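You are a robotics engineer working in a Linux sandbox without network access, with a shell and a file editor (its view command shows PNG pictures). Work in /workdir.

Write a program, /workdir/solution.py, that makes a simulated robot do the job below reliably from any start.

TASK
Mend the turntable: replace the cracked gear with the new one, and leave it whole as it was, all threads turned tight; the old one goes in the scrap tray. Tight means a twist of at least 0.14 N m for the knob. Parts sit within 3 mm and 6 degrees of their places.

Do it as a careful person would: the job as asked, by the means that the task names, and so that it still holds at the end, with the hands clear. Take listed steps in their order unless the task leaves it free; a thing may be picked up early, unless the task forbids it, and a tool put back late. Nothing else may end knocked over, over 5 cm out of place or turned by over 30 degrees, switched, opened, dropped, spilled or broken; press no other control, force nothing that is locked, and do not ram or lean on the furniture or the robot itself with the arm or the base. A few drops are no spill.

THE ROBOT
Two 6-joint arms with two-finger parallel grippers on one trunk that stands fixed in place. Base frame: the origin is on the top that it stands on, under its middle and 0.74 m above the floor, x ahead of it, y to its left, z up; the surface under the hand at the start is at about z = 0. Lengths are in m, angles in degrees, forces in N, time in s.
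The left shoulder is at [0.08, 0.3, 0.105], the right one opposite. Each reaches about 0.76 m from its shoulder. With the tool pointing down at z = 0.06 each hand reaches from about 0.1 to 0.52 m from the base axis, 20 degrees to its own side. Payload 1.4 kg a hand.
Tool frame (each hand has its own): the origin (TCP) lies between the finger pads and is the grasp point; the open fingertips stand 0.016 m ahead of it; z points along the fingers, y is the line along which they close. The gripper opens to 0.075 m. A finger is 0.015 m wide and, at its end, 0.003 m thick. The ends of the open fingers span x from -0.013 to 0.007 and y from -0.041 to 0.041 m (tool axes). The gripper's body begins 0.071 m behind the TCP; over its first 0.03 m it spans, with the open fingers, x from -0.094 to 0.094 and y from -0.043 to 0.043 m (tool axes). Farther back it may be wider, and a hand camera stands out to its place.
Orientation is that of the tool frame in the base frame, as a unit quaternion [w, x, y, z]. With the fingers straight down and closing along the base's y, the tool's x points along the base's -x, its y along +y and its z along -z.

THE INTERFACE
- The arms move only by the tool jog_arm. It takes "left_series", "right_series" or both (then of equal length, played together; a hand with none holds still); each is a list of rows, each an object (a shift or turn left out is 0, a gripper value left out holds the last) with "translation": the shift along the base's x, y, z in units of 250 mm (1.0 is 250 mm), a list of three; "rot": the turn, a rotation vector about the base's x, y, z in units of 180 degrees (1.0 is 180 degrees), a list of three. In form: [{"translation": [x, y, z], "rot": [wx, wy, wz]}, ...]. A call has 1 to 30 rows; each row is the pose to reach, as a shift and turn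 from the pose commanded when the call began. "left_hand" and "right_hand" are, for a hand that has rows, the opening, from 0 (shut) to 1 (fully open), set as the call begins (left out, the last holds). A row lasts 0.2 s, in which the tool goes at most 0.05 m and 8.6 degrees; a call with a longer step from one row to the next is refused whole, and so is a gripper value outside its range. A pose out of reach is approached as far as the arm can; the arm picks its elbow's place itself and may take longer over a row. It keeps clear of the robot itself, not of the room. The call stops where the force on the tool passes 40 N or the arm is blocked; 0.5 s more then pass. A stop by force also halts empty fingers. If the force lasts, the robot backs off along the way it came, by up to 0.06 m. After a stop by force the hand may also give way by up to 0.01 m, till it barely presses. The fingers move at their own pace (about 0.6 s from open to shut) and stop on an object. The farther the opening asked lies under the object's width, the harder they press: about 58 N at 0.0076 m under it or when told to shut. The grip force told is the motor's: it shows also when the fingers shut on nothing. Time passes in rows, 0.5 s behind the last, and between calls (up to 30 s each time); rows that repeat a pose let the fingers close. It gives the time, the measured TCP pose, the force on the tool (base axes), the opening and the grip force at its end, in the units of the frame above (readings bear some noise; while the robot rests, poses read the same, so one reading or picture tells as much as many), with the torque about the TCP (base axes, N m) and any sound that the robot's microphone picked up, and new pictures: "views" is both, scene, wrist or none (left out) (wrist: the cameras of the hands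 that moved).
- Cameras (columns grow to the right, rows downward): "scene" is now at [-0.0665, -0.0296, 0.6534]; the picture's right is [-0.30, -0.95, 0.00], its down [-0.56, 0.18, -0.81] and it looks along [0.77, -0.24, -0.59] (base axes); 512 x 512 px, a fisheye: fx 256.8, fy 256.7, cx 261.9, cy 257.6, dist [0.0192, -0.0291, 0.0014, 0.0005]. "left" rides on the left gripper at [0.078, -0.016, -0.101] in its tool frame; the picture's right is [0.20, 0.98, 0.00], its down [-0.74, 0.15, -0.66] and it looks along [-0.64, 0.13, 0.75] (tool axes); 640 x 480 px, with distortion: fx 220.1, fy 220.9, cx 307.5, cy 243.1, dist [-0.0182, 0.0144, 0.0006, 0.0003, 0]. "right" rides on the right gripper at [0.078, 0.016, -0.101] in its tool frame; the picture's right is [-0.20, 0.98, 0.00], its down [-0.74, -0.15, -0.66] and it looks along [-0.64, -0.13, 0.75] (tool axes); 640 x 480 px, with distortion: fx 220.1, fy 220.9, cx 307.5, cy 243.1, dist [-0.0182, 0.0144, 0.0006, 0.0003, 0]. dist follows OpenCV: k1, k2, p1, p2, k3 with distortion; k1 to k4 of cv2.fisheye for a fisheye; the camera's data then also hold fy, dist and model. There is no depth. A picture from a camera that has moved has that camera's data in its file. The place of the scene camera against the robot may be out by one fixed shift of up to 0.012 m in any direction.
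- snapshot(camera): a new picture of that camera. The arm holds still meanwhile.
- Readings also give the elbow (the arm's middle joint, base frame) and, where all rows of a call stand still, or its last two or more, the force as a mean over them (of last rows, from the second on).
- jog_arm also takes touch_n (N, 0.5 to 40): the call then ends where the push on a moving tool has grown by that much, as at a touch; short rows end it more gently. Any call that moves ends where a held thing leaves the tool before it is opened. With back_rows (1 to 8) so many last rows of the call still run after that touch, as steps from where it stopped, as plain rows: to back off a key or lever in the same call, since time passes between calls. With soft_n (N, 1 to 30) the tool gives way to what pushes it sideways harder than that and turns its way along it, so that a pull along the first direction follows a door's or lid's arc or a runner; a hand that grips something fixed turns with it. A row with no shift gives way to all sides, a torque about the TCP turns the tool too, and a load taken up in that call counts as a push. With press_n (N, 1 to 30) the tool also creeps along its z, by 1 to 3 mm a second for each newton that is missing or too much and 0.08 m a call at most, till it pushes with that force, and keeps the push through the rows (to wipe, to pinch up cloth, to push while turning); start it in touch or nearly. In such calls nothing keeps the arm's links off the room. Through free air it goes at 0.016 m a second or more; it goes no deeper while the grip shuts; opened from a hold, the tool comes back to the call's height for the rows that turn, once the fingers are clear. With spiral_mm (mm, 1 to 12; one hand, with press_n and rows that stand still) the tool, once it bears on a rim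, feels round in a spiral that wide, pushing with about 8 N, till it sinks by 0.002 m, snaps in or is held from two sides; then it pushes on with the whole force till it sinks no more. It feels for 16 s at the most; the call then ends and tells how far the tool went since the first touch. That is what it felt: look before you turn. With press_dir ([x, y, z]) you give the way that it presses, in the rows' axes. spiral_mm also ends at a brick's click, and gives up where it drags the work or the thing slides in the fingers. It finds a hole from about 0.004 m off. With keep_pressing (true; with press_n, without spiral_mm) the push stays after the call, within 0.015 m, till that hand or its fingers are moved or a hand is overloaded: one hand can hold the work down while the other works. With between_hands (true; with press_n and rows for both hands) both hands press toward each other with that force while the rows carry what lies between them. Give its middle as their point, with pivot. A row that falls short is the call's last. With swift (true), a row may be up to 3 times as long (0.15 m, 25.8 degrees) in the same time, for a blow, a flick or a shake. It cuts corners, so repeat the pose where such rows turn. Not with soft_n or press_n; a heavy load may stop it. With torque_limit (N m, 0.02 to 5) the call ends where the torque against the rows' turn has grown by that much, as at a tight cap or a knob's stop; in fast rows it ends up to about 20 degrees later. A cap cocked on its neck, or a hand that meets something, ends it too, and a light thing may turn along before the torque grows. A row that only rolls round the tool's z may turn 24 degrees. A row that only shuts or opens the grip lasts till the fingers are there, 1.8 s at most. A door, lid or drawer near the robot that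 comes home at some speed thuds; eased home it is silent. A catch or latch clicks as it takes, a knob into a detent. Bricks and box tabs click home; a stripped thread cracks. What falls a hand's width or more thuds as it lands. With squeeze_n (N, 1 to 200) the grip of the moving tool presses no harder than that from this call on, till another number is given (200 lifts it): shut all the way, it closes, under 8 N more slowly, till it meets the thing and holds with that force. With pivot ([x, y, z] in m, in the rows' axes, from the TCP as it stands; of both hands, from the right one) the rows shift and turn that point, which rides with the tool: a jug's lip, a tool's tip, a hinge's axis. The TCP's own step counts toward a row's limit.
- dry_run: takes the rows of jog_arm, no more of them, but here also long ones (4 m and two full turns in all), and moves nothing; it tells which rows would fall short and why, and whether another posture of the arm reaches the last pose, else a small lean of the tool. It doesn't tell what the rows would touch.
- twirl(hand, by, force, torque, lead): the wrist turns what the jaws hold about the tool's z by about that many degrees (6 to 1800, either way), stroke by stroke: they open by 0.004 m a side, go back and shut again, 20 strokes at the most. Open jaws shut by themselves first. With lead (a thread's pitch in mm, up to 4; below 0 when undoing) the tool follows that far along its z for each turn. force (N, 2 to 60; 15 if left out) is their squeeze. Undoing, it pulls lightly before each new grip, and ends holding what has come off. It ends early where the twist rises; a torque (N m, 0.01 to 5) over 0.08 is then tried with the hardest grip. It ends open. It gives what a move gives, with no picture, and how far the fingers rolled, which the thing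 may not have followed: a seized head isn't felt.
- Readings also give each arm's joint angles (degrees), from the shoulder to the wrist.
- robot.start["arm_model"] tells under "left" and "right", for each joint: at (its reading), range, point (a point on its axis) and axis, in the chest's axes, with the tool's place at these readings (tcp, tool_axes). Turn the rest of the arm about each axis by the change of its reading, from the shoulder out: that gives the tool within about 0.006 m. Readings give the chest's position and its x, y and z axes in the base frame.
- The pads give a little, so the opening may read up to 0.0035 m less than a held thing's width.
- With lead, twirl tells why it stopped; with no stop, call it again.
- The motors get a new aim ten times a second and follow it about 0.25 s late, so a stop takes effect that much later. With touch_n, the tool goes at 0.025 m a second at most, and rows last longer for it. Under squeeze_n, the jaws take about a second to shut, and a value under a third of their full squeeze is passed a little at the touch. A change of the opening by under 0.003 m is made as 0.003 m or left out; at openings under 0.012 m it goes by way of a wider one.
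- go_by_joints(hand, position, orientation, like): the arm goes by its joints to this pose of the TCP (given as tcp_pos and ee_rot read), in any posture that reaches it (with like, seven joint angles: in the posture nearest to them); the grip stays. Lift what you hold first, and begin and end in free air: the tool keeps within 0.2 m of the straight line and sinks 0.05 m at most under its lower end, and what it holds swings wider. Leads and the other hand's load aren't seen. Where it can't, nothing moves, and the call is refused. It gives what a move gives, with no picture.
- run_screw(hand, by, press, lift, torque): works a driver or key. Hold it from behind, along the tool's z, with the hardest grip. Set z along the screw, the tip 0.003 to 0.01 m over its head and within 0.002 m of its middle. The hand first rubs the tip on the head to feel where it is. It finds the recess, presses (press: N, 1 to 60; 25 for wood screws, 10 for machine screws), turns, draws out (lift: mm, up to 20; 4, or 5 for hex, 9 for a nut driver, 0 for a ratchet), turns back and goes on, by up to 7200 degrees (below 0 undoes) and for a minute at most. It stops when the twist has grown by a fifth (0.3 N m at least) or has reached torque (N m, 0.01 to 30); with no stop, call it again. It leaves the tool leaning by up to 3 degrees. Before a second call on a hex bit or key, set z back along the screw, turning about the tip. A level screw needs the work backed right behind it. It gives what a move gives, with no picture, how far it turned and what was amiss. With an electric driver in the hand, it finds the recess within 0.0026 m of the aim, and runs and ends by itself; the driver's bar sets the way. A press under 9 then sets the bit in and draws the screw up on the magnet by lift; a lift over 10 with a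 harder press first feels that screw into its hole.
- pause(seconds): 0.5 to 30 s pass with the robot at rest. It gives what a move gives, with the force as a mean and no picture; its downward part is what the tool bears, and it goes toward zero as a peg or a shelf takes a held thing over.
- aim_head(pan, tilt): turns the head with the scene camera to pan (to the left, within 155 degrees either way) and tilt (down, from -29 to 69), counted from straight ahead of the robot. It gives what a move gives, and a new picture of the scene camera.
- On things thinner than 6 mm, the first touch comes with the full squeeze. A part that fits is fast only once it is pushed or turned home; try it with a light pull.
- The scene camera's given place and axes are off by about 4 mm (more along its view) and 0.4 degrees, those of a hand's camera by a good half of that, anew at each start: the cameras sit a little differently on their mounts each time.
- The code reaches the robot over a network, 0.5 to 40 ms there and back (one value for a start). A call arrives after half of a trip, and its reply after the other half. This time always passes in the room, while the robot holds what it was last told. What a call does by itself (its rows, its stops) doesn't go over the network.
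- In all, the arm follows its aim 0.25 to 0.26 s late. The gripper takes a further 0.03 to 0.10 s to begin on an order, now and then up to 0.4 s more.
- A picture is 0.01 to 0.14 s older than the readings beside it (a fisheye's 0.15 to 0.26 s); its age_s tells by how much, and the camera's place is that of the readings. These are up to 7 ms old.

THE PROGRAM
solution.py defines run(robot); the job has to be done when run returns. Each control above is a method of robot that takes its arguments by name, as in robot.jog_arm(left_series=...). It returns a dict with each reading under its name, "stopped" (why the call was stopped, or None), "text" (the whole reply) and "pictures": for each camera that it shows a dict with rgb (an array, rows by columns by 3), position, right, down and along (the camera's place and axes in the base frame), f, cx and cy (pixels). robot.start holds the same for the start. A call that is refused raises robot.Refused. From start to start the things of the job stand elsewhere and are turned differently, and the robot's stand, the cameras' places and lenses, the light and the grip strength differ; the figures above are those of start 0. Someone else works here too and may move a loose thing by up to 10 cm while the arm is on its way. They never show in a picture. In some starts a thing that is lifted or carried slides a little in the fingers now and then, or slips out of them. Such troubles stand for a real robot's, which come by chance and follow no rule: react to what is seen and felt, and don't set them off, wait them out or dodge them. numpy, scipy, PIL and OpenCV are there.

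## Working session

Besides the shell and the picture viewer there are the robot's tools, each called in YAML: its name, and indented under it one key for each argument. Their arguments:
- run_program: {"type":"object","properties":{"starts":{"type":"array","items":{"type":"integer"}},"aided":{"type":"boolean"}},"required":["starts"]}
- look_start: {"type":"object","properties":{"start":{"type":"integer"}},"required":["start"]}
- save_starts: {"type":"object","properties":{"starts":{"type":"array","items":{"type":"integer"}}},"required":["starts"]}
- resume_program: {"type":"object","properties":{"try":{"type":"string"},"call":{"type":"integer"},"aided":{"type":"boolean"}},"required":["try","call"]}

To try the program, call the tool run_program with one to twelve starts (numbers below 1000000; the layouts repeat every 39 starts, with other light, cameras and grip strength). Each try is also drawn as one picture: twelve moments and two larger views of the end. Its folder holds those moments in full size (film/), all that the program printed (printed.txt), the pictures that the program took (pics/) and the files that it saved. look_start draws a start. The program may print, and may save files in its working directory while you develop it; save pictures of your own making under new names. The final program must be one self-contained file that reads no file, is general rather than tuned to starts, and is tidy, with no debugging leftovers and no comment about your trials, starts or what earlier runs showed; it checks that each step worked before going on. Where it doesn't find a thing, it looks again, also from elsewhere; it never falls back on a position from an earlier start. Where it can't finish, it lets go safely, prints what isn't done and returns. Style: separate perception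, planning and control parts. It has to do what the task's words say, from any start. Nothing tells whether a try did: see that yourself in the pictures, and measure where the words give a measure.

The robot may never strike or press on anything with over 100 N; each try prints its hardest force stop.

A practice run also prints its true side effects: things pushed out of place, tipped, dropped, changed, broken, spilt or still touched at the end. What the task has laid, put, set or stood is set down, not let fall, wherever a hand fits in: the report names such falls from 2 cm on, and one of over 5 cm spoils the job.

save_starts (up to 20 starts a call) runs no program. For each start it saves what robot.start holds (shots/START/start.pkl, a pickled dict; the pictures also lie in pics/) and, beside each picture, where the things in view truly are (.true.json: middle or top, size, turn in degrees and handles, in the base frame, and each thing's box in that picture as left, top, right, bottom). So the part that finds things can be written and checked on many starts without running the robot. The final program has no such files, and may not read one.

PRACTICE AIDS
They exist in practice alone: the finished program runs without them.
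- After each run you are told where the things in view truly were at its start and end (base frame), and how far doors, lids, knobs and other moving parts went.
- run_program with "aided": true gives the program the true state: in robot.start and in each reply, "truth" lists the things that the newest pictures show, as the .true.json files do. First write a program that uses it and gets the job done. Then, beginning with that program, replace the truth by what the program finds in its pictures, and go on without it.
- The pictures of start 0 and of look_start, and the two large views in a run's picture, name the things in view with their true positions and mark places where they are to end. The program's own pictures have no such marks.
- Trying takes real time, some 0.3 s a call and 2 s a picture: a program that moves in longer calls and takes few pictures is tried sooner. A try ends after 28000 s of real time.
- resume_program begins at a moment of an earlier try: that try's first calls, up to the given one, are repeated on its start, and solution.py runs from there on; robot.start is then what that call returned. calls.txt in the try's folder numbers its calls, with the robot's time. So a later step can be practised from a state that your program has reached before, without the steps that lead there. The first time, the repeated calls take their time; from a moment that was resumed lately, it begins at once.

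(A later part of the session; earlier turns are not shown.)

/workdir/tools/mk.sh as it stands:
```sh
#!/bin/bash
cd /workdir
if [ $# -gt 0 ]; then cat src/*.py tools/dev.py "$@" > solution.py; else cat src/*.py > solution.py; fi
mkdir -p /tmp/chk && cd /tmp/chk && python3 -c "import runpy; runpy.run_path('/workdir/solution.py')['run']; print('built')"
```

```bash
cd /workdir && grep -n -B12 -A16 "SETBACK" runs/045_start152/dev.txt | cut -c1-230; echo; grep -n -B7 -A2 "SETBACK" runs/028_start111/dev.txt | cut -c1-230;  echo; grep -n -B7 -A2 "SETBACK" runs/021_start12/dev.txt | head -10| cut -c1-230
```

```text
190->> STEP fit the platter 183 235s
191->> CHECKPOINT 183 7
192-  #184 236.1s series=1 hand=0.747 [268.0 -152.7 121.9 | 35.3 -2.2 1.1] F [3.5, 0.7, -0.2] Mz -0.01 w 55.7 0.0
193-  #185 dry_run every row is in reach
194-  #186 239.0s series=10 [177.2 53.2 71.1 | 73.6 -1.2 0.5] F [-1.3, -7.0, -0.5] Mz -0.04 w 55.7 0.0
195-> measure platter True [176.8 46.4 3.1 | 81.3 -0.3 0.4] ([0.18, 0.042, 0.011], -8.0, 0)
196-  #188 240.2s series=3 [177.9 47.0 47.2 | 73.7 -0.7 0.5] F [-0.9, 0.2, 2.5] Mz -0.06 w 55.7 0.1
197-> measure platter True [177.7 47.5 2.7 | 81.2 -0.7 0.3] ([0.18, 0.042, 0.011], -8.0, 0)
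198-  #190 242.0s series=6 [180.1 50.7 26.9 | 74.3 -0.8 0.1] F [0.4, 0.3, 2.6] Mz -0.01 w 55.7 0.1
199-  #191 243.7s series=6 [179.7 50.9 28.4 | 74.4 -0.9 0.2] F [1.0, 1.4, 1.6] Mz -0.02 w 55.7 0.0
200-  #192 245.2s series=1 hand=0.0 [179.9 50.2 27.4 | 74.4 -0.9 0.2] F [2.0, 4.4, 3.3] Mz -0.04 w 38.5 56.4
201-  #193 247.3s series=7 touch_n=25 [180.4 52.8 59.7 | 74.6 -1.1 0.2] F [1.1, 0.6, -1.2] Mz -0.04 w 0.0 43.8 stopped in row 6: the held thing left the tool; the commanded pose is now the measured one
202:>> SETBACK 193 the platter slipped out of the fingers
203-  #194 248.4s series=1 hand=0.6 [180.3 52.7 59.3 | 74.6 -1.1 0.2] F [-0.7, 0.5, 0.6] Mz 0.0 w 45.3 0.1
204-  #195 249.4s series=2 [180.9 54.0 68.2 | 74.6 -1.2 0.2] F [-1.0, -2.9, -2.3] Mz -0.01 w 45.3 0.1
205->> STEP fit the platter 195 249s
206->> CHECKPOINT 195 7
207-  #196 250.3s series=1 hand=0.747 [181.3 53.5 68.5 | 74.5 -1.2 0.2] F [2.4, 5.7, 0.4] Mz -0.01 w 56.3 0.1
208-  #197 dry_run every row is in reach
209-  #198 251.6s series=2 [181.0 52.7 66.7 | 74.4 -0.9 0.2] F [1.7, 3.8, 1.9] Mz 0.05 w 56.3 0.0
210-> measure platter True [178.3 52.4 3.1 | 83.4 -0.6 0.3] ([0.182, 0.047, 0.011], -6.0, 0)
211-  #200 252.8s series=3 [181.5 54.9 46.0 | 74.3 -1.0 0.2] F [0.3, -0.9, 1.7] Mz 0.05 w 56.3 0.1
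212-> measure platter True [178.2 52.9 2.7 | 83.4 -0.7 0.4] ([0.182, 0.047, 0.011], -6.0, 0)
213-  #202 254.6s series=6 [180.3 55.8 28.5 | 74.3 -0.9 0.2] F [0.7, -2.1, 1.7] Mz 0.06 w 56.3 0.0
214-  #203 255.7s series=1 hand=0.0 [180.3 55.8 27.9 | 74.3 -0.7 0.2] F [-3.3, -8.2, 1.2] Mz 0.05 w 38.3 57.1
215-  #204 258.2s series=7 touch_n=25 [181.1 58.4 64.9 | 74.2 -0.9 0.2] F [-0.1, -0.9, -3.6] Mz 0.03 w 38.3 57.1
216-  #205 dry_run every row is in reach
217-  #206 261.9s series=15 [269.2 -153.2 137.4 | 35.9 -0.2 -0.2] F [3.8, 2.6, 1.4] Mz 0.06 w 37.8 56.7
218-> grip platter True [-0.4 0.7 23.9 | -14.7 -1.1 0.0] at [265.5 -153.4 113.0 | 47.8 -0.3 -0.2] ([0.269, -0.156, 0.123], -42.0, 0)

173-  #168 203.4s series=4 [70.3 -122.3 73.2 | 59.1 -0.6 4.0] F [0.2, 1.0, 0.3] Mz 0.04 w 37.6 0.0
174-> measure new gear True [75.6 -127.7 3.0 | -0.1 -0.0 0.5] ([0.08, -0.129, 0.01], -137.0, 0)
175-  #170 204.6s series=3 [69.5 -121.5 50.8 | 58.5 -0.3 3.9] F [0.0, -0.6, 2.0] Mz 0.06 w 37.6 0.1
176-> measure new gear True [74.9 -127.5 2.7 | 0.0 0.1 0.7] ([0.08, -0.129, 0.01], -137.0, 0)
177-  #172 206.4s series=6 [69.8 -118.6 33.5 | 58.3 -0.3 3.9] F [-0.8, 0.3, 2.5] Mz 0.04 w 37.6 0.1
178-  #173 207.4s series=1 hand=0.0 [69.3 -118.7 33.3 | 58.2 -0.5 3.7] F [1.8, 1.9, 3.7] Mz 0.09 w 20.1 52.7
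179-  #174 209.4s series=7 touch_n=25 [69.3 -116.9 54.1 | 58.2 -0.9 3.8] F [1.0, 0.6, 0.0] Mz 0.0 w 0.0 40.9 stopped in row 4: the held thing left the tool; the commanded pose is now the measured one
180:>> SETBACK 174 the new gear slipped out of the fingers
181-  #175 210.5s series=1 hand=0.6 [69.5 -116.9 54.1 | 58.1 -0.9 3.8] F [0.4, 0.5, 0.2] Mz 0.05 w 45.2 0.0
182-  #176 211.7s series=3 [69.8 -116.3 72.3 | 58.2 -1.0 3.8] F [0.1, -0.1, -2.7] Mz 0.03 w 45.2 0.1

103-  #106 153.8s series=1 hand=0.0 [278.9 -101.4 115.9 | -49.9 -0.3 -0.9] F [2.5, 3.0, -0.3] Mz 0.1 w 28.1 55.9
104-  #107 156.1s series=11 swift=True [294.6 -89.6 117.0 | 60.3 -3.4 -1.7] F [-1.8, -1.8, -0.8] Mz 0.08 w 0.0 37.1 stopped in row 7: the held thing left the tool; the commanded pose is now the measured one
105-  #108 157.1s series=2 [294.5 -90.0 122.0 | 59.8 -3.3 -1.6] F [-4.2, -3.2, -3.2] Mz 0.1 w 0.0 36.4
106-> knob [298.2 -85.6 99.4 | 61.1 -4.5 -1.5] platt [280.3 -99.4 66.0 | -0.1 0.0 0.0] crack None new g [125.9 -186.0 0.0 | 0.0 0.0 0.0] tray [320.9 -303.0 0.0 | 80.0 0.0 0.0] housing [280.3 -99.4 0.0 | 0.0 0.0 0.0]
107->> STEP put the knob aside 108 157s
108->> CHECKPOINT 108 2
109-  #109 158.6s series=5 [293.7 -89.8 152.2 | 59.3 -3.2 -1.7] F [-4.5, -3.8, -3.5] Mz 0.08 w 0.0 36.6
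110:>> SETBACK 109 the knob slipped out of the fingers
111-  #110 160.0s series=1 hand=0.6 [293.6 -90.0 152.4 | 59.3 -3.3 -1.8] F [-0.4, -0.1, 0.6] Mz 0.02 w 45.0 0.1
112-  #111 161.1s series=3 [293.3 -90.7 179.6 | 58.8 -3.3 -1.7] F [-4.8, -4.8, -5.2] Mz 0.05 w 45.0 0.1
```

```bash
cd /workdir && tools/mk.sh tools/x6.py
```

```text
built
```

run_program:
  starts: [186,187,188,189,190,191,192,193,194,195,196,197]
  aided: true

```text
start 186: the program ran to its end; ended at 381 s after 271 calls; force stops 0; side effects: none; picture: runs/050_start186/film.png
truly, at the start (base frame, m): new gear middle [0.253, 0.204, 0.01], turned 25.0 degrees; marker platter middle [0.277, 0.4, 0.077], turned -90.0 degrees; knob middle [0.277, 0.4, 0.098], turned -90.0 degrees; scrap tray top [0.393, 0.166, 0.004], turned -111.0 degrees; slotted cover middle [0.392, -0.28, 0.004], turned -88.0 degrees; leaflet middle [0.596, -0.28, 0.133], turned -90.0 degrees; gripper finger middle [0.377, -0.115, 0.043], turned -100.0 degrees; toothed rack middle [0.302, -0.484, 0.017], turned 95.0 degrees; servo middle [0.215, -0.12, 0.025], turned -78.0 degrees; rubber pad middle [0.367, -0.035, 0.012], turned -75.0 degrees; toothed rack middle [0.282, -0.076, 0.017], turned -85.0 degrees; leaflet middle [0.493, 0.488, 0.133], turned -89.0 degrees; pinion middle [0.217, -0.04, 0.009], turned 0.0 degrees
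truly, at the end (base frame, m): marker platter middle [0.277, 0.4, 0.077], turned -90.0 degrees; knob middle [0.277, 0.4, 0.098], turned 57.0 degrees; cracked gear middle [0.406, 0.168, 0.014], turned -135.0 degrees; scrap tray top [0.393, 0.166, 0.004], turned -111.0 degrees; slotted cover middle [0.392, -0.28, 0.004], turned -88.0 degrees; leaflet middle [0.596, -0.28, 0.133], turned -90.0 degrees; gripper finger middle [0.377, -0.115, 0.043], turned -100.0 degrees; scrap tray middle [0.393, 0.166, 0.014], turned -111.0 degrees; toothed rack middle [0.302, -0.484, 0.017], turned 95.0 degrees; leaflet middle [0.493, 0.488, 0.133], turned -89.0 degrees; servo middle [0.215, -0.12, 0.025], turned -78.0 degrees; rubber pad middle [0.367, -0.035, 0.012], turned -75.0 degrees; toothed rack middle [0.282, -0.076, 0.017], turned -85.0 degrees; pinion middle [0.217, -0.04, 0.009], turned 0.0 degrees
The turntable is mended.

start 187: the program ran to its end; ended at 420 s after 308 calls; force stops 0; side effects: none; picture: runs/050_start187/film.png
truly, at the start (base frame, m): new gear middle [0.149, -0.197, 0.01], turned -117.0 degrees; marker platter middle [0.196, -0.087, 0.077], turned -45.0 degrees; knob middle [0.196, -0.087, 0.098], turned -45.0 degrees; scrap tray top [0.264, -0.304, 0.004], turned 88.0 degrees; scrap tray middle [0.264, -0.304, 0.014], turned 88.0 degrees; leaflet middle [0.357, 0.035, 0.133], turned -44.0 degrees; pinion middle [0.465, -0.441, 0.009], turned 45.0 degrees; rubber pad middle [0.567, -0.331, 0.012], turned -30.0 degrees; toothed rack middle [0.536, -0.42, 0.017], turned -40.0 degrees; servo middle [0.52, -0.499, 0.025], turned -33.0 degrees; gripper finger middle [0.631, -0.38, 0.043], turned -55.0 degrees; slotted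 cover middle [0.758, -0.486, 0.004], turned -43.0 degrees
truly, at the end (base frame, m): idler wheel middle [0.221, -0.112, 0.047], turned -45.0 degrees; marker platter middle [0.196, -0.087, 0.077], turned -45.0 degrees; knob middle [0.196, -0.087, 0.098], turned 173.0 degrees; cracked gear middle [0.263, -0.307, 0.014], turned -89.0 degrees; scrap tray top [0.264, -0.304, 0.004], turned 88.0 degrees; scrap tray middle [0.264, -0.304, 0.014], turned 88.0 degrees; leaflet middle [0.357, 0.035, 0.133], turned -44.0 degrees; toothed rack middle [0.536, -0.42, 0.017], turned -40.0 degrees; rubber pad middle [0.567, -0.331, 0.012], turned -30.0 degrees; gripper finger middle [0.631, -0.38, 0.043], turned -55.0 degrees
The turntable is mended.

start 188: the program ran to its end; ended at 439 s after 353 calls; force stops 0; side effects: none; picture: runs/050_start188/film.png
truly, at the start (base frame, m): new gear middle [0.141, 0.238, 0.01], turned 2.0 degrees; marker platter middle [0.277, 0.4, 0.077], turned -90.0 degrees; knob middle [0.277, 0.4, 0.098], turned -90.0 degrees; scrap tray top [0.329, 0.214, 0.004], turned -88.0 degrees; slotted cover middle [0.392, -0.28, 0.004], turned -88.0 degrees; leaflet middle [0.596, -0.28, 0.133], turned -90.0 degrees; gripper finger middle [0.377, -0.115, 0.043], turned -100.0 degrees; toothed rack middle [0.302, -0.484, 0.017], turned 95.0 degrees; servo middle [0.215, -0.12, 0.025], turned -78.0 degrees; rubber pad middle [0.367, -0.035, 0.012], turned -75.0 degrees; toothed rack middle [0.282, -0.076, 0.017], turned -85.0 degrees; leaflet middle [0.484, 0.512, 0.133], turned -90.0 degrees; pinion middle [0.217, -0.04, 0.009], turned 0.0 degrees; scrap tray middle [0.329, 0.214, 0.014], turned -88.0 degrees
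truly, at the end (base frame, m): marker platter middle [0.277, 0.4, 0.077], turned -91.0 degrees; knob middle [0.277, 0.4, 0.098], turned 58.0 degrees; cracked gear middle [0.326, 0.214, 0.014], turned -149.0 degrees; scrap tray top [0.329, 0.214, 0.004], turned -88.0 degrees; slotted cover middle [0.392, -0.28, 0.004], turned -88.0 degrees; scrap tray middle [0.329, 0.214, 0.014], turned -88.0 degrees; leaflet middle [0.596, -0.28, 0.133], turned -90.0 degrees; gripper finger middle [0.377, -0.115, 0.043], turned -100.0 degrees; toothed rack middle [0.302, -0.484, 0.017], turned 95.0 degrees; leaflet middle [0.484, 0.512, 0.133], turned -90.0 degrees; servo middle [0.215, -0.12, 0.025], turned -78.0 degrees; rubber pad middle [0.367, -0.035, 0.012], turned -75.0 degrees; toothed rack middle [0.282, -0.076, 0.017], turned -85.0 degrees; pinion middle [0.217, -0.04, 0.009], turned 0.0 degrees
Trouble at 'fit the platter': the platter slipped out of the fingers.
Trouble at 'fit the platter': the arm was stopped on its way.
Trouble at 'fit the platter': the arm was stopped on its way.
The turntable is mended.

start 189: the program ran to its end; ended at 427 s after 303 calls; force stops 0; side effects: none; picture: runs/050_start189/film.png
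truly, at the start (base frame, m): new gear middle [0.144, -0.157, 0.01], turned -138.0 degrees; marker platter middle [0.277, -0.1, 0.077], turned -90.0 degrees; knob middle [0.277, -0.1, 0.098], turned -90.0 degrees; scrap tray top [0.333, -0.268, 0.004], turned -68.0 degrees; scrap tray middle [0.333, -0.268, 0.014], turned -68.0 degrees; leaflet middle [0.56, -0.195, 0.133], turned -86.0 degrees; rubber pad middle [0.367, -0.535, 0.012], turned -75.0 degrees; toothed rack middle [0.282, -0.576, 0.017], turned -85.0 degrees; pinion middle [0.217, -0.54, 0.009], turned 0.0 degrees; gripper finger middle [0.377, -0.615, 0.043], turned -100.0 degrees; servo middle [0.215, -0.62, 0.025], turned -78.0 degrees
truly, at the end (base frame, m): idler wheel middle [0.277, -0.136, 0.047], turned -90.0 degrees; marker platter middle [0.277, -0.1, 0.077], turned -91.0 degrees; knob middle [0.277, -0.1, 0.098], turned -125.0 degrees; cracked gear middle [0.334, -0.272, 0.014], turned -113.0 degrees; scrap tray top [0.333, -0.268, 0.004], turned -68.0 degrees; scrap tray middle [0.333, -0.268, 0.014], turned -68.0 degrees; leaflet middle [0.56, -0.195, 0.133], turned -86.0 degrees; rubber pad middle [0.367, -0.535, 0.012], turned -75.0 degrees; pinion middle [0.217, -0.54, 0.009], turned 0.0 degrees; toothed rack middle [0.282, -0.576, 0.017], turned -85.0 degrees; gripper finger middle [0.377, -0.615, 0.043], turned -100.0 degrees; servo middle [0.215, -0.62, 0.025], turned -78.0 degrees
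The turntable is mended.

start 190: the program ran to its end; ended at 381 s after 279 calls; force stops 0; side effects: none; picture: runs/050_start190/film.png
truly, at the start (base frame, m): new gear middle [0.371, -0.388, 0.01], turned -127.0 degrees; marker platter middle [0.267, -0.158, 0.077], turned -45.0 degrees; knob middle [0.267, -0.158, 0.098], turned -45.0 degrees; scrap tray top [0.475, -0.267, 0.004], turned -42.0 degrees; scrap tray middle [0.475, -0.267, 0.014], turned -42.0 degrees; pinion middle [0.535, -0.511, 0.009], turned 45.0 degrees; rubber pad middle [0.638, -0.402, 0.012], turned -30.0 degrees; toothed rack middle [0.606, -0.491, 0.017], turned -40.0 degrees; leaflet middle [0.501, 0.031, 0.133], turned -55.0 degrees; gripper finger middle [0.701, -0.451, 0.043], turned -55.0 degrees
truly, at the end (base frame, m): marker platter middle [0.266, -0.158, 0.077], turned -45.0 degrees; knob middle [0.267, -0.158, 0.098], turned 105.0 degrees; cracked gear middle [0.478, -0.26, 0.014], turned -75.0 degrees; scrap tray top [0.475, -0.267, 0.004], turned -42.0 degrees; scrap tray middle [0.475, -0.267, 0.014], turned -42.0 degrees; pinion middle [0.535, -0.511, 0.009], turned 45.0 degrees; leaflet middle [0.501, 0.031, 0.133], turned -55.0 degrees; rubber pad middle [0.638, -0.402, 0.012], turned -30.0 degrees; servo middle [0.591, -0.569, 0.025], turned -33.0 degrees
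The turntable is mended.

start 191: the program ran to its end; ended at 380 s after 278 calls; force stops 0; side effects: none; picture: runs/050_start191/film.png
truly, at the start (base frame, m): new gear middle [0.222, -0.351, 0.01], turned 29.0 degrees; marker platter middle [0.267, -0.158, 0.077], turned -45.0 degrees; knob middle [0.267, -0.158, 0.098], turned -45.0 degrees; scrap tray top [0.463, -0.312, 0.004], turned -78.0 degrees; scrap tray middle [0.463, -0.312, 0.014], turned -78.0 degrees; pinion middle [0.535, -0.511, 0.009], turned 45.0 degrees; rubber pad middle [0.638, -0.402, 0.012], turned -30.0 degrees; leaflet middle [0.581, -0.021, 0.133], turned -38.0 degrees; servo middle [0.591, -0.569, 0.025], turned -33.0 degrees; gripper finger middle [0.701, -0.451, 0.043], turned -55.0 degrees
truly, at the end (base frame, m): marker platter middle [0.266, -0.158, 0.077], turned -45.0 degrees; knob middle [0.267, -0.158, 0.098], turned 102.0 degrees; cracked gear middle [0.464, -0.311, 0.014], turned -81.0 degrees; scrap tray top [0.463, -0.312, 0.004], turned -78.0 degrees; scrap tray middle [0.463, -0.312, 0.014], turned -78.0 degrees; leaflet middle [0.581, -0.021, 0.133], turned -38.0 degrees; rubber pad middle [0.638, -0.402, 0.012], turned -30.0 degrees; servo middle [0.591, -0.569, 0.025], turned -33.0 degrees
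The turntable is mended.

start 192: the program ran to its end; ended at 418 s after 295 calls; force stops 0; side effects: none; picture: runs/050_start192/film.png
truly, at the start (base frame, m): new gear middle [0.177, -0.136, 0.01], turned 7.0 degrees; marker platter middle [0.277, -0.1, 0.077], turned -90.0 degrees; knob middle [0.277, -0.1, 0.098], turned -90.0 degrees; scrap tray top [0.253, -0.297, 0.004], turned -91.0 degrees; scrap tray middle [0.253, -0.297, 0.014], turned -91.0 degrees; leaflet middle [0.598, -0.17, 0.133], turned -92.0 degrees; rubber pad middle [0.367, -0.535, 0.012], turned -75.0 degrees; toothed rack middle [0.282, -0.576, 0.017], turned -85.0 degrees; pinion middle [0.217, -0.54, 0.009], turned 0.0 degrees; gripper finger middle [0.377, -0.615, 0.043], turned -100.0 degrees; servo middle [0.215, -0.62, 0.025], turned -78.0 degrees
truly, at the end (base frame, m): idler wheel middle [0.277, -0.136, 0.047], turned -90.0 degrees; marker platter middle [0.277, -0.1, 0.077], turned -90.0 degrees; knob middle [0.277, -0.1, 0.098], turned 45.0 degrees; cracked gear middle [0.251, -0.3, 0.014], turned -125.0 degrees; scrap tray top [0.253, -0.297, 0.004], turned -91.0 degrees; scrap tray middle [0.253, -0.297, 0.014], turned -91.0 degrees; rubber pad middle [0.367, -0.535, 0.012], turned -75.0 degrees; pinion middle [0.217, -0.54, 0.009], turned 0.0 degrees; toothed rack middle [0.282, -0.576, 0.017], turned -85.0 degrees; leaflet middle [0.598, -0.17, 0.133], turned -92.0 degrees; gripper finger middle [0.377, -0.615, 0.043], turned -100.0 degrees; servo middle [0.215, -0.62, 0.025], turned -78.0 degrees
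Trouble at 'put the cracked gear in the scrap tray': the cracked gear slipped out of the fingers.
The turntable is mended.

start 193: the program ran to its end; ended at 411 s after 302 calls; force stops 0; side effects: none; picture: runs/050_start193/film.png
truly, at the start (base frame, m): new gear middle [0.32, -0.358, 0.01], turned 69.0 degrees; marker platter middle [0.267, -0.158, 0.077], turned -45.0 degrees; knob middle [0.267, -0.158, 0.098], turned -45.0 degrees; scrap tray top [0.476, -0.185, 0.004], turned -39.0 degrees; scrap tray middle [0.476, -0.185, 0.014], turned -39.0 degrees; pinion middle [0.535, -0.511, 0.009], turned 45.0 degrees; rubber pad middle [0.638, -0.402, 0.012], turned -30.0 degrees; leaflet middle [0.481, 0.088, 0.133], turned -50.0 degrees; servo middle [0.591, -0.569, 0.025], turned -33.0 degrees; gripper finger middle [0.701, -0.451, 0.043], turned -55.0 degrees
truly, at the end (base frame, m): marker platter middle [0.266, -0.158, 0.077], turned -43.0 degrees; knob middle [0.267, -0.158, 0.098], turned 96.0 degrees; cracked gear middle [0.481, -0.189, 0.014], turned -95.0 degrees; scrap tray top [0.476, -0.185, 0.004], turned -39.0 degrees; scrap tray middle [0.476, -0.185, 0.014], turned -39.0 degrees; leaflet middle [0.481, 0.088, 0.133], turned -50.0 degrees; toothed rack middle [0.606, -0.491, 0.017], turned -40.0 degrees; rubber pad middle [0.638, -0.402, 0.012], turned -30.0 degrees; servo middle [0.591, -0.569, 0.025], turned -33.0 degrees
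Trouble at 'put the cracked gear in the scrap tray': the cracked gear slipped out of the fingers.
The turntable is mended.

start 194: the program ran to its end; ended at 424 s after 309 calls; force stops 0; side effects: none; picture: runs/050_start194/film.png
truly, at the start (base frame, m): new gear middle [0.182, -0.219, 0.01], turned 130.0 degrees; marker platter middle [0.277, -0.1, 0.077], turned -90.0 degrees; knob middle [0.277, -0.1, 0.098], turned -90.0 degrees; scrap tray top [0.33, -0.279, 0.004], turned -67.0 degrees; scrap tray middle [0.33, -0.279, 0.014], turned -67.0 degrees; leaflet middle [0.57, -0.165, 0.133], turned -99.0 degrees; rubber pad middle [0.367, -0.535, 0.012], turned -75.0 degrees; toothed rack middle [0.282, -0.576, 0.017], turned -85.0 degrees; pinion middle [0.217, -0.54, 0.009], turned 0.0 degrees; gripper finger middle [0.377, -0.615, 0.043], turned -100.0 degrees; servo middle [0.215, -0.62, 0.025], turned -78.0 degrees
truly, at the end (base frame, m): idler wheel middle [0.277, -0.136, 0.047], turned -90.0 degrees; marker platter middle [0.277, -0.1, 0.077], turned -90.0 degrees; knob middle [0.277, -0.1, 0.098], turned -122.0 degrees; cracked gear middle [0.331, -0.281, 0.014], turned -144.0 degrees; scrap tray top [0.33, -0.279, 0.004], turned -67.0 degrees; scrap tray middle [0.33, -0.279, 0.014], turned -67.0 degrees; rubber pad middle [0.367, -0.535, 0.012], turned -75.0 degrees; pinion middle [0.217, -0.54, 0.009], turned 0.0 degrees; leaflet middle [0.57, -0.165, 0.133], turned -99.0 degrees; toothed rack middle [0.282, -0.576, 0.017], turned -85.0 degrees; gripper finger middle [0.377, -0.615, 0.043], turned -100.0 degrees; servo middle [0.215, -0.62, 0.025], turned -78.0 degrees
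The turntable is mended.

start 195: the program ran to its end; ended at 390 s after 283 calls; force stops 0; side effects: none; picture: runs/050_start195/film.png
truly, at the start (base frame, m): new gear middle [0.26, -0.348, 0.01], turned -39.0 degrees; marker platter middle [0.277, -0.1, 0.077], turned -90.0 degrees; knob middle [0.277, -0.1, 0.098], turned -90.0 degrees; scrap tray top [0.406, -0.295, 0.004], turned -112.0 degrees; scrap tray middle [0.406, -0.295, 0.014], turned -112.0 degrees; rubber pad middle [0.367, -0.535, 0.012], turned -75.0 degrees; leaflet middle [0.517, 0.008, 0.133], turned -95.0 degrees; toothed rack middle [0.282, -0.576, 0.017], turned -85.0 degrees; pinion middle [0.217, -0.54, 0.009], turned 0.0 degrees; gripper finger middle [0.377, -0.615, 0.043], turned -100.0 degrees; servo middle [0.215, -0.62, 0.025], turned -78.0 degrees
truly, at the end (base frame, m): idler wheel middle [0.277, -0.136, 0.047], turned -90.0 degrees; marker platter middle [0.277, -0.1, 0.077], turned -90.0 degrees; knob middle [0.277, -0.1, 0.098], turned 47.0 degrees; cracked gear middle [0.405, -0.297, 0.014], turned -131.0 degrees; scrap tray top [0.406, -0.295, 0.004], turned -112.0 degrees; scrap tray middle [0.406, -0.295, 0.014], turned -112.0 degrees; rubber pad middle [0.367, -0.535, 0.012], turned -75.0 degrees; pinion middle [0.217, -0.54, 0.009], turned 0.0 degrees; toothed rack middle [0.282, -0.576, 0.017], turned -85.0 degrees; leaflet middle [0.517, 0.008, 0.133], turned -95.0 degrees; gripper finger middle [0.377, -0.615, 0.043], turned -100.0 degrees; servo middle [0.215, -0.62, 0.025], turned -78.0 degrees
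The turntable is mended.

start 196: the program ran to its end; ended at 402 s after 303 calls; force stops 0; side effects: none; picture: runs/050_start196/film.png
truly, at the start (base frame, m): new gear middle [0.146, -0.233, 0.01], turned -109.0 degrees; marker platter middle [0.277, -0.1, 0.077], turned -90.0 degrees; knob middle [0.277, -0.1, 0.098], turned -90.0 degrees; scrap tray top [0.368, -0.288, 0.004], turned -109.0 degrees; scrap tray middle [0.368, -0.288, 0.014], turned -109.0 degrees; leaflet middle [0.566, -0.125, 0.133], turned -95.0 degrees; rubber pad middle [0.367, -0.535, 0.012], turned -75.0 degrees; toothed rack middle [0.282, -0.576, 0.017], turned -85.0 degrees; pinion middle [0.217, -0.54, 0.009], turned 0.0 degrees; gripper finger middle [0.377, -0.615, 0.043], turned -100.0 degrees; servo middle [0.215, -0.62, 0.025], turned -78.0 degrees
truly, at the end (base frame, m): idler wheel middle [0.277, -0.136, 0.047], turned -90.0 degrees; marker platter middle [0.277, -0.1, 0.077], turned -90.0 degrees; knob middle [0.277, -0.1, 0.098], turned 43.0 degrees; cracked gear middle [0.367, -0.29, 0.014], turned -128.0 degrees; scrap tray top [0.368, -0.288, 0.004], turned -109.0 degrees; scrap tray middle [0.368, -0.288, 0.014], turned -109.0 degrees; rubber pad middle [0.367, -0.535, 0.012], turned -75.0 degrees; pinion middle [0.217, -0.54, 0.009], turned 0.0 degrees; toothed rack middle [0.282, -0.576, 0.017], turned -85.0 degrees; leaflet middle [0.566, -0.125, 0.133], turned -95.0 degrees; gripper finger middle [0.377, -0.615, 0.043], turned -100.0 degrees; servo middle [0.215, -0.62, 0.025], turned -78.0 degrees
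The turntable is mended.

start 197: the program ran to its end; ended at 402 s after 284 calls; force stops 0; side effects: none; picture: runs/050_start197/film.png
truly, at the start (base frame, m): new gear middle [0.225, -0.348, 0.01], turned 72.0 degrees; marker platter middle [0.267, -0.158, 0.077], turned -45.0 degrees; knob middle [0.267, -0.158, 0.098], turned -45.0 degrees; scrap tray top [0.422, -0.306, 0.004], turned -62.0 degrees; scrap tray middle [0.422, -0.306, 0.014], turned -62.0 degrees; leaflet middle [0.485, -0.057, 0.133], turned -47.0 degrees; pinion middle [0.535, -0.511, 0.009], turned 45.0 degrees; rubber pad middle [0.638, -0.402, 0.012], turned -30.0 degrees; servo middle [0.591, -0.569, 0.025], turned -33.0 degrees; gripper finger middle [0.701, -0.451, 0.043], turned -55.0 degrees
truly, at the end (base frame, m): marker platter middle [0.267, -0.158, 0.077], turned -47.0 degrees; knob middle [0.267, -0.158, 0.098], turned 79.0 degrees; cracked gear middle [0.418, -0.303, 0.014], turned -79.0 degrees; scrap tray top [0.422, -0.306, 0.004], turned -62.0 degrees; scrap tray middle [0.422, -0.306, 0.014], turned -62.0 degrees; leaflet middle [0.485, -0.057, 0.133], turned -47.0 degrees; rubber pad middle [0.638, -0.402, 0.012], turned -30.0 degrees; servo middle [0.591, -0.569, 0.025], turned -33.0 degrees
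The turntable is mended.
```

```bash
cd /workdir && python3 tools/clear.py 050 | tr '\n' '|'; echo; python3 tools/near.py 050 | sed 's/put aside:down=2//' | cut -c1-200; awk '/STEP fit the platter/{f=1} /STEP screw/{f=0} f' runs/050_start188/dev.txt | grep -v "CHECKPOINT\|every row is in" | cut -c1-215 | head -62
```

```text
186|187 knob 22 leaflet;|188|189|190|191|192|193|194|195|196|197 platter 26 leaflet;|
050_start186 Fmax 21 
050_start187 Fmax 20  moved knob
050_start188 Fmax 21  fit platter:unseen=1 fit platter:short=2 fit platter:coax=1 moved platter 225 the platter slipped out of the fingers 240 the arm was stopped on its way 241 the arm was stopped on
050_start189 Fmax 21  fit platter:coax=1 screw tight:low=3
050_start190 Fmax 21 
050_start191 Fmax 23  screw tight:short=1
050_start192 Fmax 21  146 the cracked gear slipped out of the fingers
050_start193 Fmax 27  fit gear:coax=1 fit platter:coax=1 150 the cracked gear slipped out of the fingers
050_start194 Fmax 24  screw tight:low=3
050_start195 Fmax 19  fit platter:coax=1 screw tight:short=1
050_start196 Fmax 22  fit platter:coax=1
050_start197 Fmax 21  fit gear:coax=1 fit platter:coax=1
>> STEP fit the platter 206 232s
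  #207 233.2s series=1 hand=0.747 [274.7 404.4 121.0 | 20.8 -2.6 3.4] F [0.5, -0.1, -2.5] Mz -0.01 w 55.7 0.0
  #209 236.4s series=12 [85.3 523.0 65.6 | 92.4 -1.0 3.4] F [0.2, 2.5, 0.0] Mz -0.04 w 55.7 0.1
> measure platter False [96.5 519.4 2.9 | 70.0 -0.5 0.7] ([0.108, 0.431, 0.011], -19.0, 0)
  #214 240.9s series=16 [307.1 309.2 136.1 | -1.7 -0.9 2.4] F [-2.1, 0.4, -1.7] Mz 0.06 w 55.7 0.0
  #217 242.2s series=1 hand=0.747 [305.8 309.4 136.4 | -1.8 -0.6 2.4] F [-2.9, 0.5, -3.1] Mz 0.07 w 55.7 0.0
  #219 246.2s series=16 [91.1 433.0 63.3 | 98.2 -1.7 2.8] F [0.3, 3.6, 0.9] Mz -0.04 w 55.7 0.0
> measure platter True [104.5 428.4 1.5 | 70.0 -0.3 0.7] ([0.108, 0.431, 0.011], -19.0, 0)
  #221 247.4s series=3 [92.3 431.1 40.0 | 98.2 -1.3 2.9] F [-0.6, 1.2, 1.8] Mz -0.02 w 55.7 0.0
> measure platter True [104.7 429.4 1.5 | 69.8 -0.4 0.6] ([0.108, 0.431, 0.011], -19.0, 0)
  #223 249.3s series=6 [95.2 435.1 24.0 | 98.7 -1.6 2.4] F [-1.0, -0.3, 1.3] Mz -0.04 w 55.7 0.0
  #224 250.7s series=1 hand=0.0 [95.1 435.1 23.8 | 98.9 -1.6 2.4] F [0.0, 1.7, 5.1] Mz -0.12 w 38.9 55.3
  #225 253.1s series=7 touch_n=25 [96.6 437.2 66.0 | 99.0 -2.0 2.3] F [-0.7, 0.8, -2.6] Mz -0.09 w 0.0 42.7 stopped in row 7: the held thing left the tool; the commanded pose is now the measured one
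>> SETBACK 225 the platter slipped out of the fingers
  #226 254.2s series=1 hand=0.6 [96.3 437.1 65.9 | 98.9 -2.0 2.4] F [0.2, -0.9, 0.7] Mz -0.01 w 44.8 0.0
  #227 255.2s series=2 [96.9 438.1 75.1 | 99.0 -2.1 2.3] F [-0.1, 0.0, -3.3] Mz -0.02 w 44.8 0.0
>> STEP fit the platter 227 255s
  #228 256.1s series=1 hand=0.747 [96.6 438.1 75.4 | 99.1 -2.2 2.3] F [0.5, 1.5, -1.3] Mz -0.01 w 55.7 0.0
  #230 257.5s series=2 [97.2 435.3 63.9 | 98.4 -1.6 2.5] F [-0.9, -0.8, 1.8] Mz 0.02 w 55.7 0.1
> measure platter True [108.7 434.8 1.3 | 72.1 -0.4 0.7] ([0.112, 0.437, 0.011], -16.0, 0)
  #232 258.7s series=3 [98.4 438.2 39.7 | 98.0 -1.2 2.6] F [-0.3, -0.3, 2.2] Mz 0.02 w 55.7 0.0
> measure platter True [108.9 435.5 1.5 | 72.1 -0.5 0.6] ([0.112, 0.437, 0.011], -16.0, 0)
  #234 260.5s series=6 [100.2 440.7 24.1 | 97.5 -1.8 2.5] F [0.6, -0.2, 2.6] Mz 0.03 w 55.7 0.0
  #235 261.9s series=1 hand=0.0 [99.8 440.6 23.9 | 97.6 -1.7 2.6] F [1.9, 4.2, 6.0] Mz -0.02 w 38.6 54.8
  #236 264.5s series=7 touch_n=25 [100.0 444.7 62.5 | 97.6 -2.3 2.3] F [-1.0, -3.5, -18.7] Mz 0.07 w 38.6 54.5
  #238 267.8s series=13 [276.7 404.9 136.2 | 24.9 -0.6 2.8] F [-4.6, -1.7, -3.7] Mz 0.09 w 38.1 51.8
> grip platter True [-2.4 0.4 26.2 | 24.2 -15.3 -5.9] at [279.1 395.1 112.4 | 3.4 -15.2 5.8] ([0.279, 0.401, 0.122], -83.0, 17)
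  #240 269.0s series=4 [282.3 405.4 133.3 | 21.0 10.6 2.6] F [-3.6, -1.1, -1.8] Mz 0.04 w 38.1 51.7 left hand out of reach, approached as far as the arm can: row 3 (row 3: joint 4 at its end (1 is at the shoulder); 
>> SETBACK 240 the arm was stopped on its way
>> STEP fit the platter 240 269s
  #241 269.9s series=2 touch_n=25 [281.1 405.1 133.6 | 20.9 10.8 2.6] F [-1.8, -1.2, -2.3] Mz 0.09 w 38.1 52.0 left hand out of reach, approached as far as the arm can: row 1 (row 1: joint 4 at its end (1 is at the 
>> SETBACK 241 the arm was stopped on its way
>> STEP fit the platter 241 270s
> grip platter True [-2.4 0.5 25.8 | 24.2 -15.5 -5.9] at [278.7 393.4 110.8 | 0.1 -5.0 1.4] ([0.282, 0.401, 0.12], -88.0, 6)
  #245 273.9s series=15 [86.4 531.2 69.3 | 77.4 16.3 3.4] F [-0.4, 0.6, 0.3] Mz -0.05 w 38.1 52.3
> grip platter True [-2.5 -0.4 25.6 | 24.2 -15.5 -5.9] at [95.0 521.1 47.1 | 56.4 0.4 0.1] ([0.098, 0.526, 0.054], -32.0, 1)
  #247 275.2s series=3 [85.6 530.7 46.3 | 77.3 16.4 3.3] F [0.3, -0.1, 1.2] Mz -0.06 w 38.1 51.8
  #248 276.3s series=3 [86.1 530.4 40.7 | 78.2 16.1 3.3] F [-0.9, -1.3, 0.4] Mz -0.05 w 38.1 51.7
  #249 278.2s series=10 touch_n=9 [85.4 524.4 25.8 | 78.4 17.6 3.1] F [0.0, -1.2, -1.8] Mz -0.07 w 38.1 51.8 stopped in row 7: TOUCH; aim on line
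  #250 279.1s series=1 hand=0.747 [85.9 527.1 25.8 | 78.3 16.9 3.1] F [0.0, 1.2, 0.3] Mz -0.07 w 56.0 0.0
  #251 280.5s series=4 [87.6 532.7 62.4 | 78.4 15.7 3.2] F [1.1, 0.1, -4.0] Mz -0.03 w 56.0 0.0
> measure platter True [94.9 516.1 4.1 | 58.2 -0.2 0.7] ([0.098, 0.52, 0.011], -30.0, 0)
  #253 281.3s series=1 hand=0.747 [87.5 532.4 62.8 | 78.4 15.8 3.1] F [0.0, 1.2, -3.5] Mz -0.01 w 56.0 0.0
  #255 282.9s series=4 [84.7 522.2 67.6 | 78.6 -0.6 3.3] F [1.3, 4.9, 0.5] Mz 0.02 w 56.0 0.1
> measure platter True [95.6 519.0 2.7 | 58.0 -0.5 0.9] ([0.098, 0.52, 0.011], -30.0, 0)
  #257 284.1s series=3 [85.8 526.2 42.1 | 78.4 -1.2 3.3] F [-0.6, 1.0, 1.9] Mz -0.03 w 56.0 0.0
> measure platter True [96.0 518.7 2.4 | 57.8 -0.4 0.9] ([0.098, 0.52, 0.011], -30.0, 0)
  #259 285.9s series=6 [86.1 524.3 25.5 | 78.4 -0.7 3.0] F [-0.2, 0.1, 2.5] Mz 0.03 w 56.0 0.0
  #260 287.4s series=1 hand=0.0 [86.2 524.0 25.3 | 78.4 -0.6 2.9] F [0.4, 2.1, 3.5] Mz -0.03 w 38.1 54.7
  #261 289.9s series=7 touch_n=25 [86.9 526.1 66.2 | 78.6 -0.9 2.8] F [0.4, -0.4, -5.6] Mz 0.02 w 37.5 50.9
  #263 293.6s series=15 [278.2 405.6 134.5 | 19.4 -0.3 1.9] F [-2.7, -1.1, -4.2] Mz 0.05 w 37.2 50.3
> grip platter True [1.9 0.7 30.8 | 18.5 -3.4 -1.2] at [276.7 393.8 106.0 | 3.6 -3.6 0.2] ([0.279, 0.401, 0.116], -85.0, 4)
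  #265 294.6s series=2 [282.5 403.3 135.9 | 15.0 2.8 1.8] F [-5.5, -1.9, -3.9] Mz 0.06 w 37.2 50.5
  #266 296.3s series=6 [276.3 405.8 127.9 | 13.9 4.2 3.1] F [4.0, 1.5, 0.0] Mz 0.06 w 37.2 50.5
  #267 298.0s series=6 [278.1 406.8 128.3 | 13.9 3.6 3.0] F [4.4, 1.9, 1.7] Mz 0.03 w 37.2 50.6
  #268 299.7s series=6 [277.8 405.8 127.1 | 13.8 3.7 3.0] F [3.2, 1.9, 0.9] Mz -0.03 w 37.2 50.4
  #269 301.5s series=6 [277.7 406.3 127.3 | 14.0 3.1 3.0] F [3.5, 1.7, 1.7] Mz -0.03 w 37.2 50.4
  #270 303.2s series=11 touch_n=12 [276.9 405.1 116.6 | 13.9 3.0 3.0] F [-5.4, -0.4, -0.1] Mz 0.01 w 37.2 50.5 stopped in row 6: TOUCH; aim on line
  #271 305.7s series=10 [277.9 405.0 109.4 | 13.4 3.4 2.6] F [2.9, 1.0, -0.6] Mz -0.1 w 37.2 50.9
  #272 306.6s series=2 [278.2 404.8 109.3 | 13.5 3.4 2.7] F [-2.7, 0.0, -1.7] Mz -0.08 w 37.2 50.3
  #273 308.5s series=6 touch_n=14 [278.1 404.3 95.1 | 13.5 3.1 2.7] F [-3.9, -0.8, -0.6] Mz -0.01 w 37.2 50.6 stopped in row 6: TOUCH; aim on line
  #274 309.4s series=1 hand=0.747 [278.0 404.3 95.2 | 13.5 3.1 2.7] F [-0.7, -0.5, -0.4] Mz 0.0 w 56.3 0.1
```

```bash
cd /workdir && for s in 192 193; do grep -B5 -A7 "SETBACK" runs/050_start$s/dev.txt | grep -v "CHECKPOINT\|every row is in\|^> knob\|>> STEP" | cut -c1-190; echo; done; for s in 191 195; do grep -B1 -A1 "out of reach" runs/050_start$s/dev.txt | grep -v dry_run | cut -c1-330; done
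```

```text
  #145 190.8s series=1 hand=0.0 [278.1 -97.5 76.6 | 43.6 -0.5 0.3] F [-4.4, -4.3, -0.3] Mz 0.02 w 20.8 49.8
  #146 193.2s series=9 touch_n=25 [280.1 -95.0 102.1 | 43.9 -0.3 0.1] F [6.8, 3.6, 1.7] Mz -0.01 w 7.6 49.2 stopped in row 6: TOUCH; aim on line
>> SETBACK 146 the cracked gear slipped out of the fingers
  #147 194.9s series=1 hand=0.6 [280.6 -95.3 101.8 | 43.7 -0.3 0.1] F [-0.3, 0.3, -0.9] Mz 0.0 w 44.6 0.1
  #148 196.3s series=4 [280.4 -96.3 145.1 | 43.7 -1.1 0.2] F [-2.0, -2.7, -1.8] Mz 0.04 w 44.6 0.0
  #149 197.2s series=1 hand=0.507 [279.5 -96.8 146.3 | 43.6 -0.8 0.2] F [-1.0, -1.9, -0.1] Mz 0.01 w 37.6 0.0
  #151 200.8s series=14 [276.9 -94.6 164.3 | -45.8 0.0 1.0] F [-0.2, 1.6, -2.2] Mz 0.06 w 37.6 0.0

  #149 190.2s series=1 hand=0.0 [266.3 -156.3 73.4 | 49.5 -0.1 1.1] F [-4.0, -2.4, 0.9] Mz -0.04 w 20.6 55.0
  #150 192.9s series=9 touch_n=25 [269.2 -152.7 111.8 | 49.7 -0.1 1.3] F [5.3, 3.4, 0.9] Mz -0.02 w 5.1 54.9 stopped in row 7: the held thing left the tool; the commanded pose is now the mea
>> SETBACK 150 the cracked gear slipped out of the fingers
  #151 194.3s series=1 hand=0.6 [269.3 -152.6 111.5 | 49.7 -0.1 1.3] F [1.3, -0.4, 0.5] Mz 0.0 w 45.1 0.0
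  #152 195.2s series=2 [270.0 -152.5 120.9 | 49.7 -0.3 1.4] F [0.5, -0.4, -3.6] Mz -0.02 w 45.1 0.1
  #153 196.2s series=1 hand=0.507 [270.0 -152.8 121.4 | 49.5 -0.3 1.4] F [0.3, 0.1, -0.6] Mz -0.03 w 38.1 0.1
  #155 197.3s series=2 [269.5 -151.4 121.4 | 50.1 -0.3 1.2] F [1.5, 1.3, 1.2] Mz 0.04 w 38.1 0.0

  #272 373.1s series=2 [269.4 -154.5 112.6 | 80.1 0.0 0.2] F [-5.1, -1.8, -0.2] Mz 0.77 w 28.2 57.1
  #273 374.5s series=1 hand=0.6 [269.0 -154.4 112.6 | 80.3 0.0 0.2] F [0.0, -0.3, -0.3] Mz 0.05 w 45.1 0.2 right hand out of reach, approached as far as the arm can: row 1 (row 1: the arm can't take that pose from this posture; short by 0.0 m and 4.0 degrees)
  #274 375.7s series=3 [269.6 -153.9 150.9 | 80.4 -0.3 0.0] F [-1.4, -1.4, -3.5] Mz 0.01 w 45.1 0.0
  #277 382.5s series=2 [281.0 -100.0 110.4 | 92.3 -1.0 2.2] F [-7.9, -3.9, 0.5] Mz 0.6 w 28.0 58.1
  #278 384.2s series=1 hand=0.6 [280.5 -99.8 110.6 | 92.7 -1.0 2.2] F [0.4, -0.3, 0.2] Mz -0.03 w 45.1 0.0 right hand out of reach, approached as far as the arm can: row 1 (row 1: the arm can't take that pose from this posture; short by 0.0 m and 3.0 degrees)
  #279 385.7s series=4 [282.2 -97.0 151.0 | 92.9 -1.4 2.0] F [-4.2, -4.5, -3.5] Mz 0.05 w 45.1 0.0
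```

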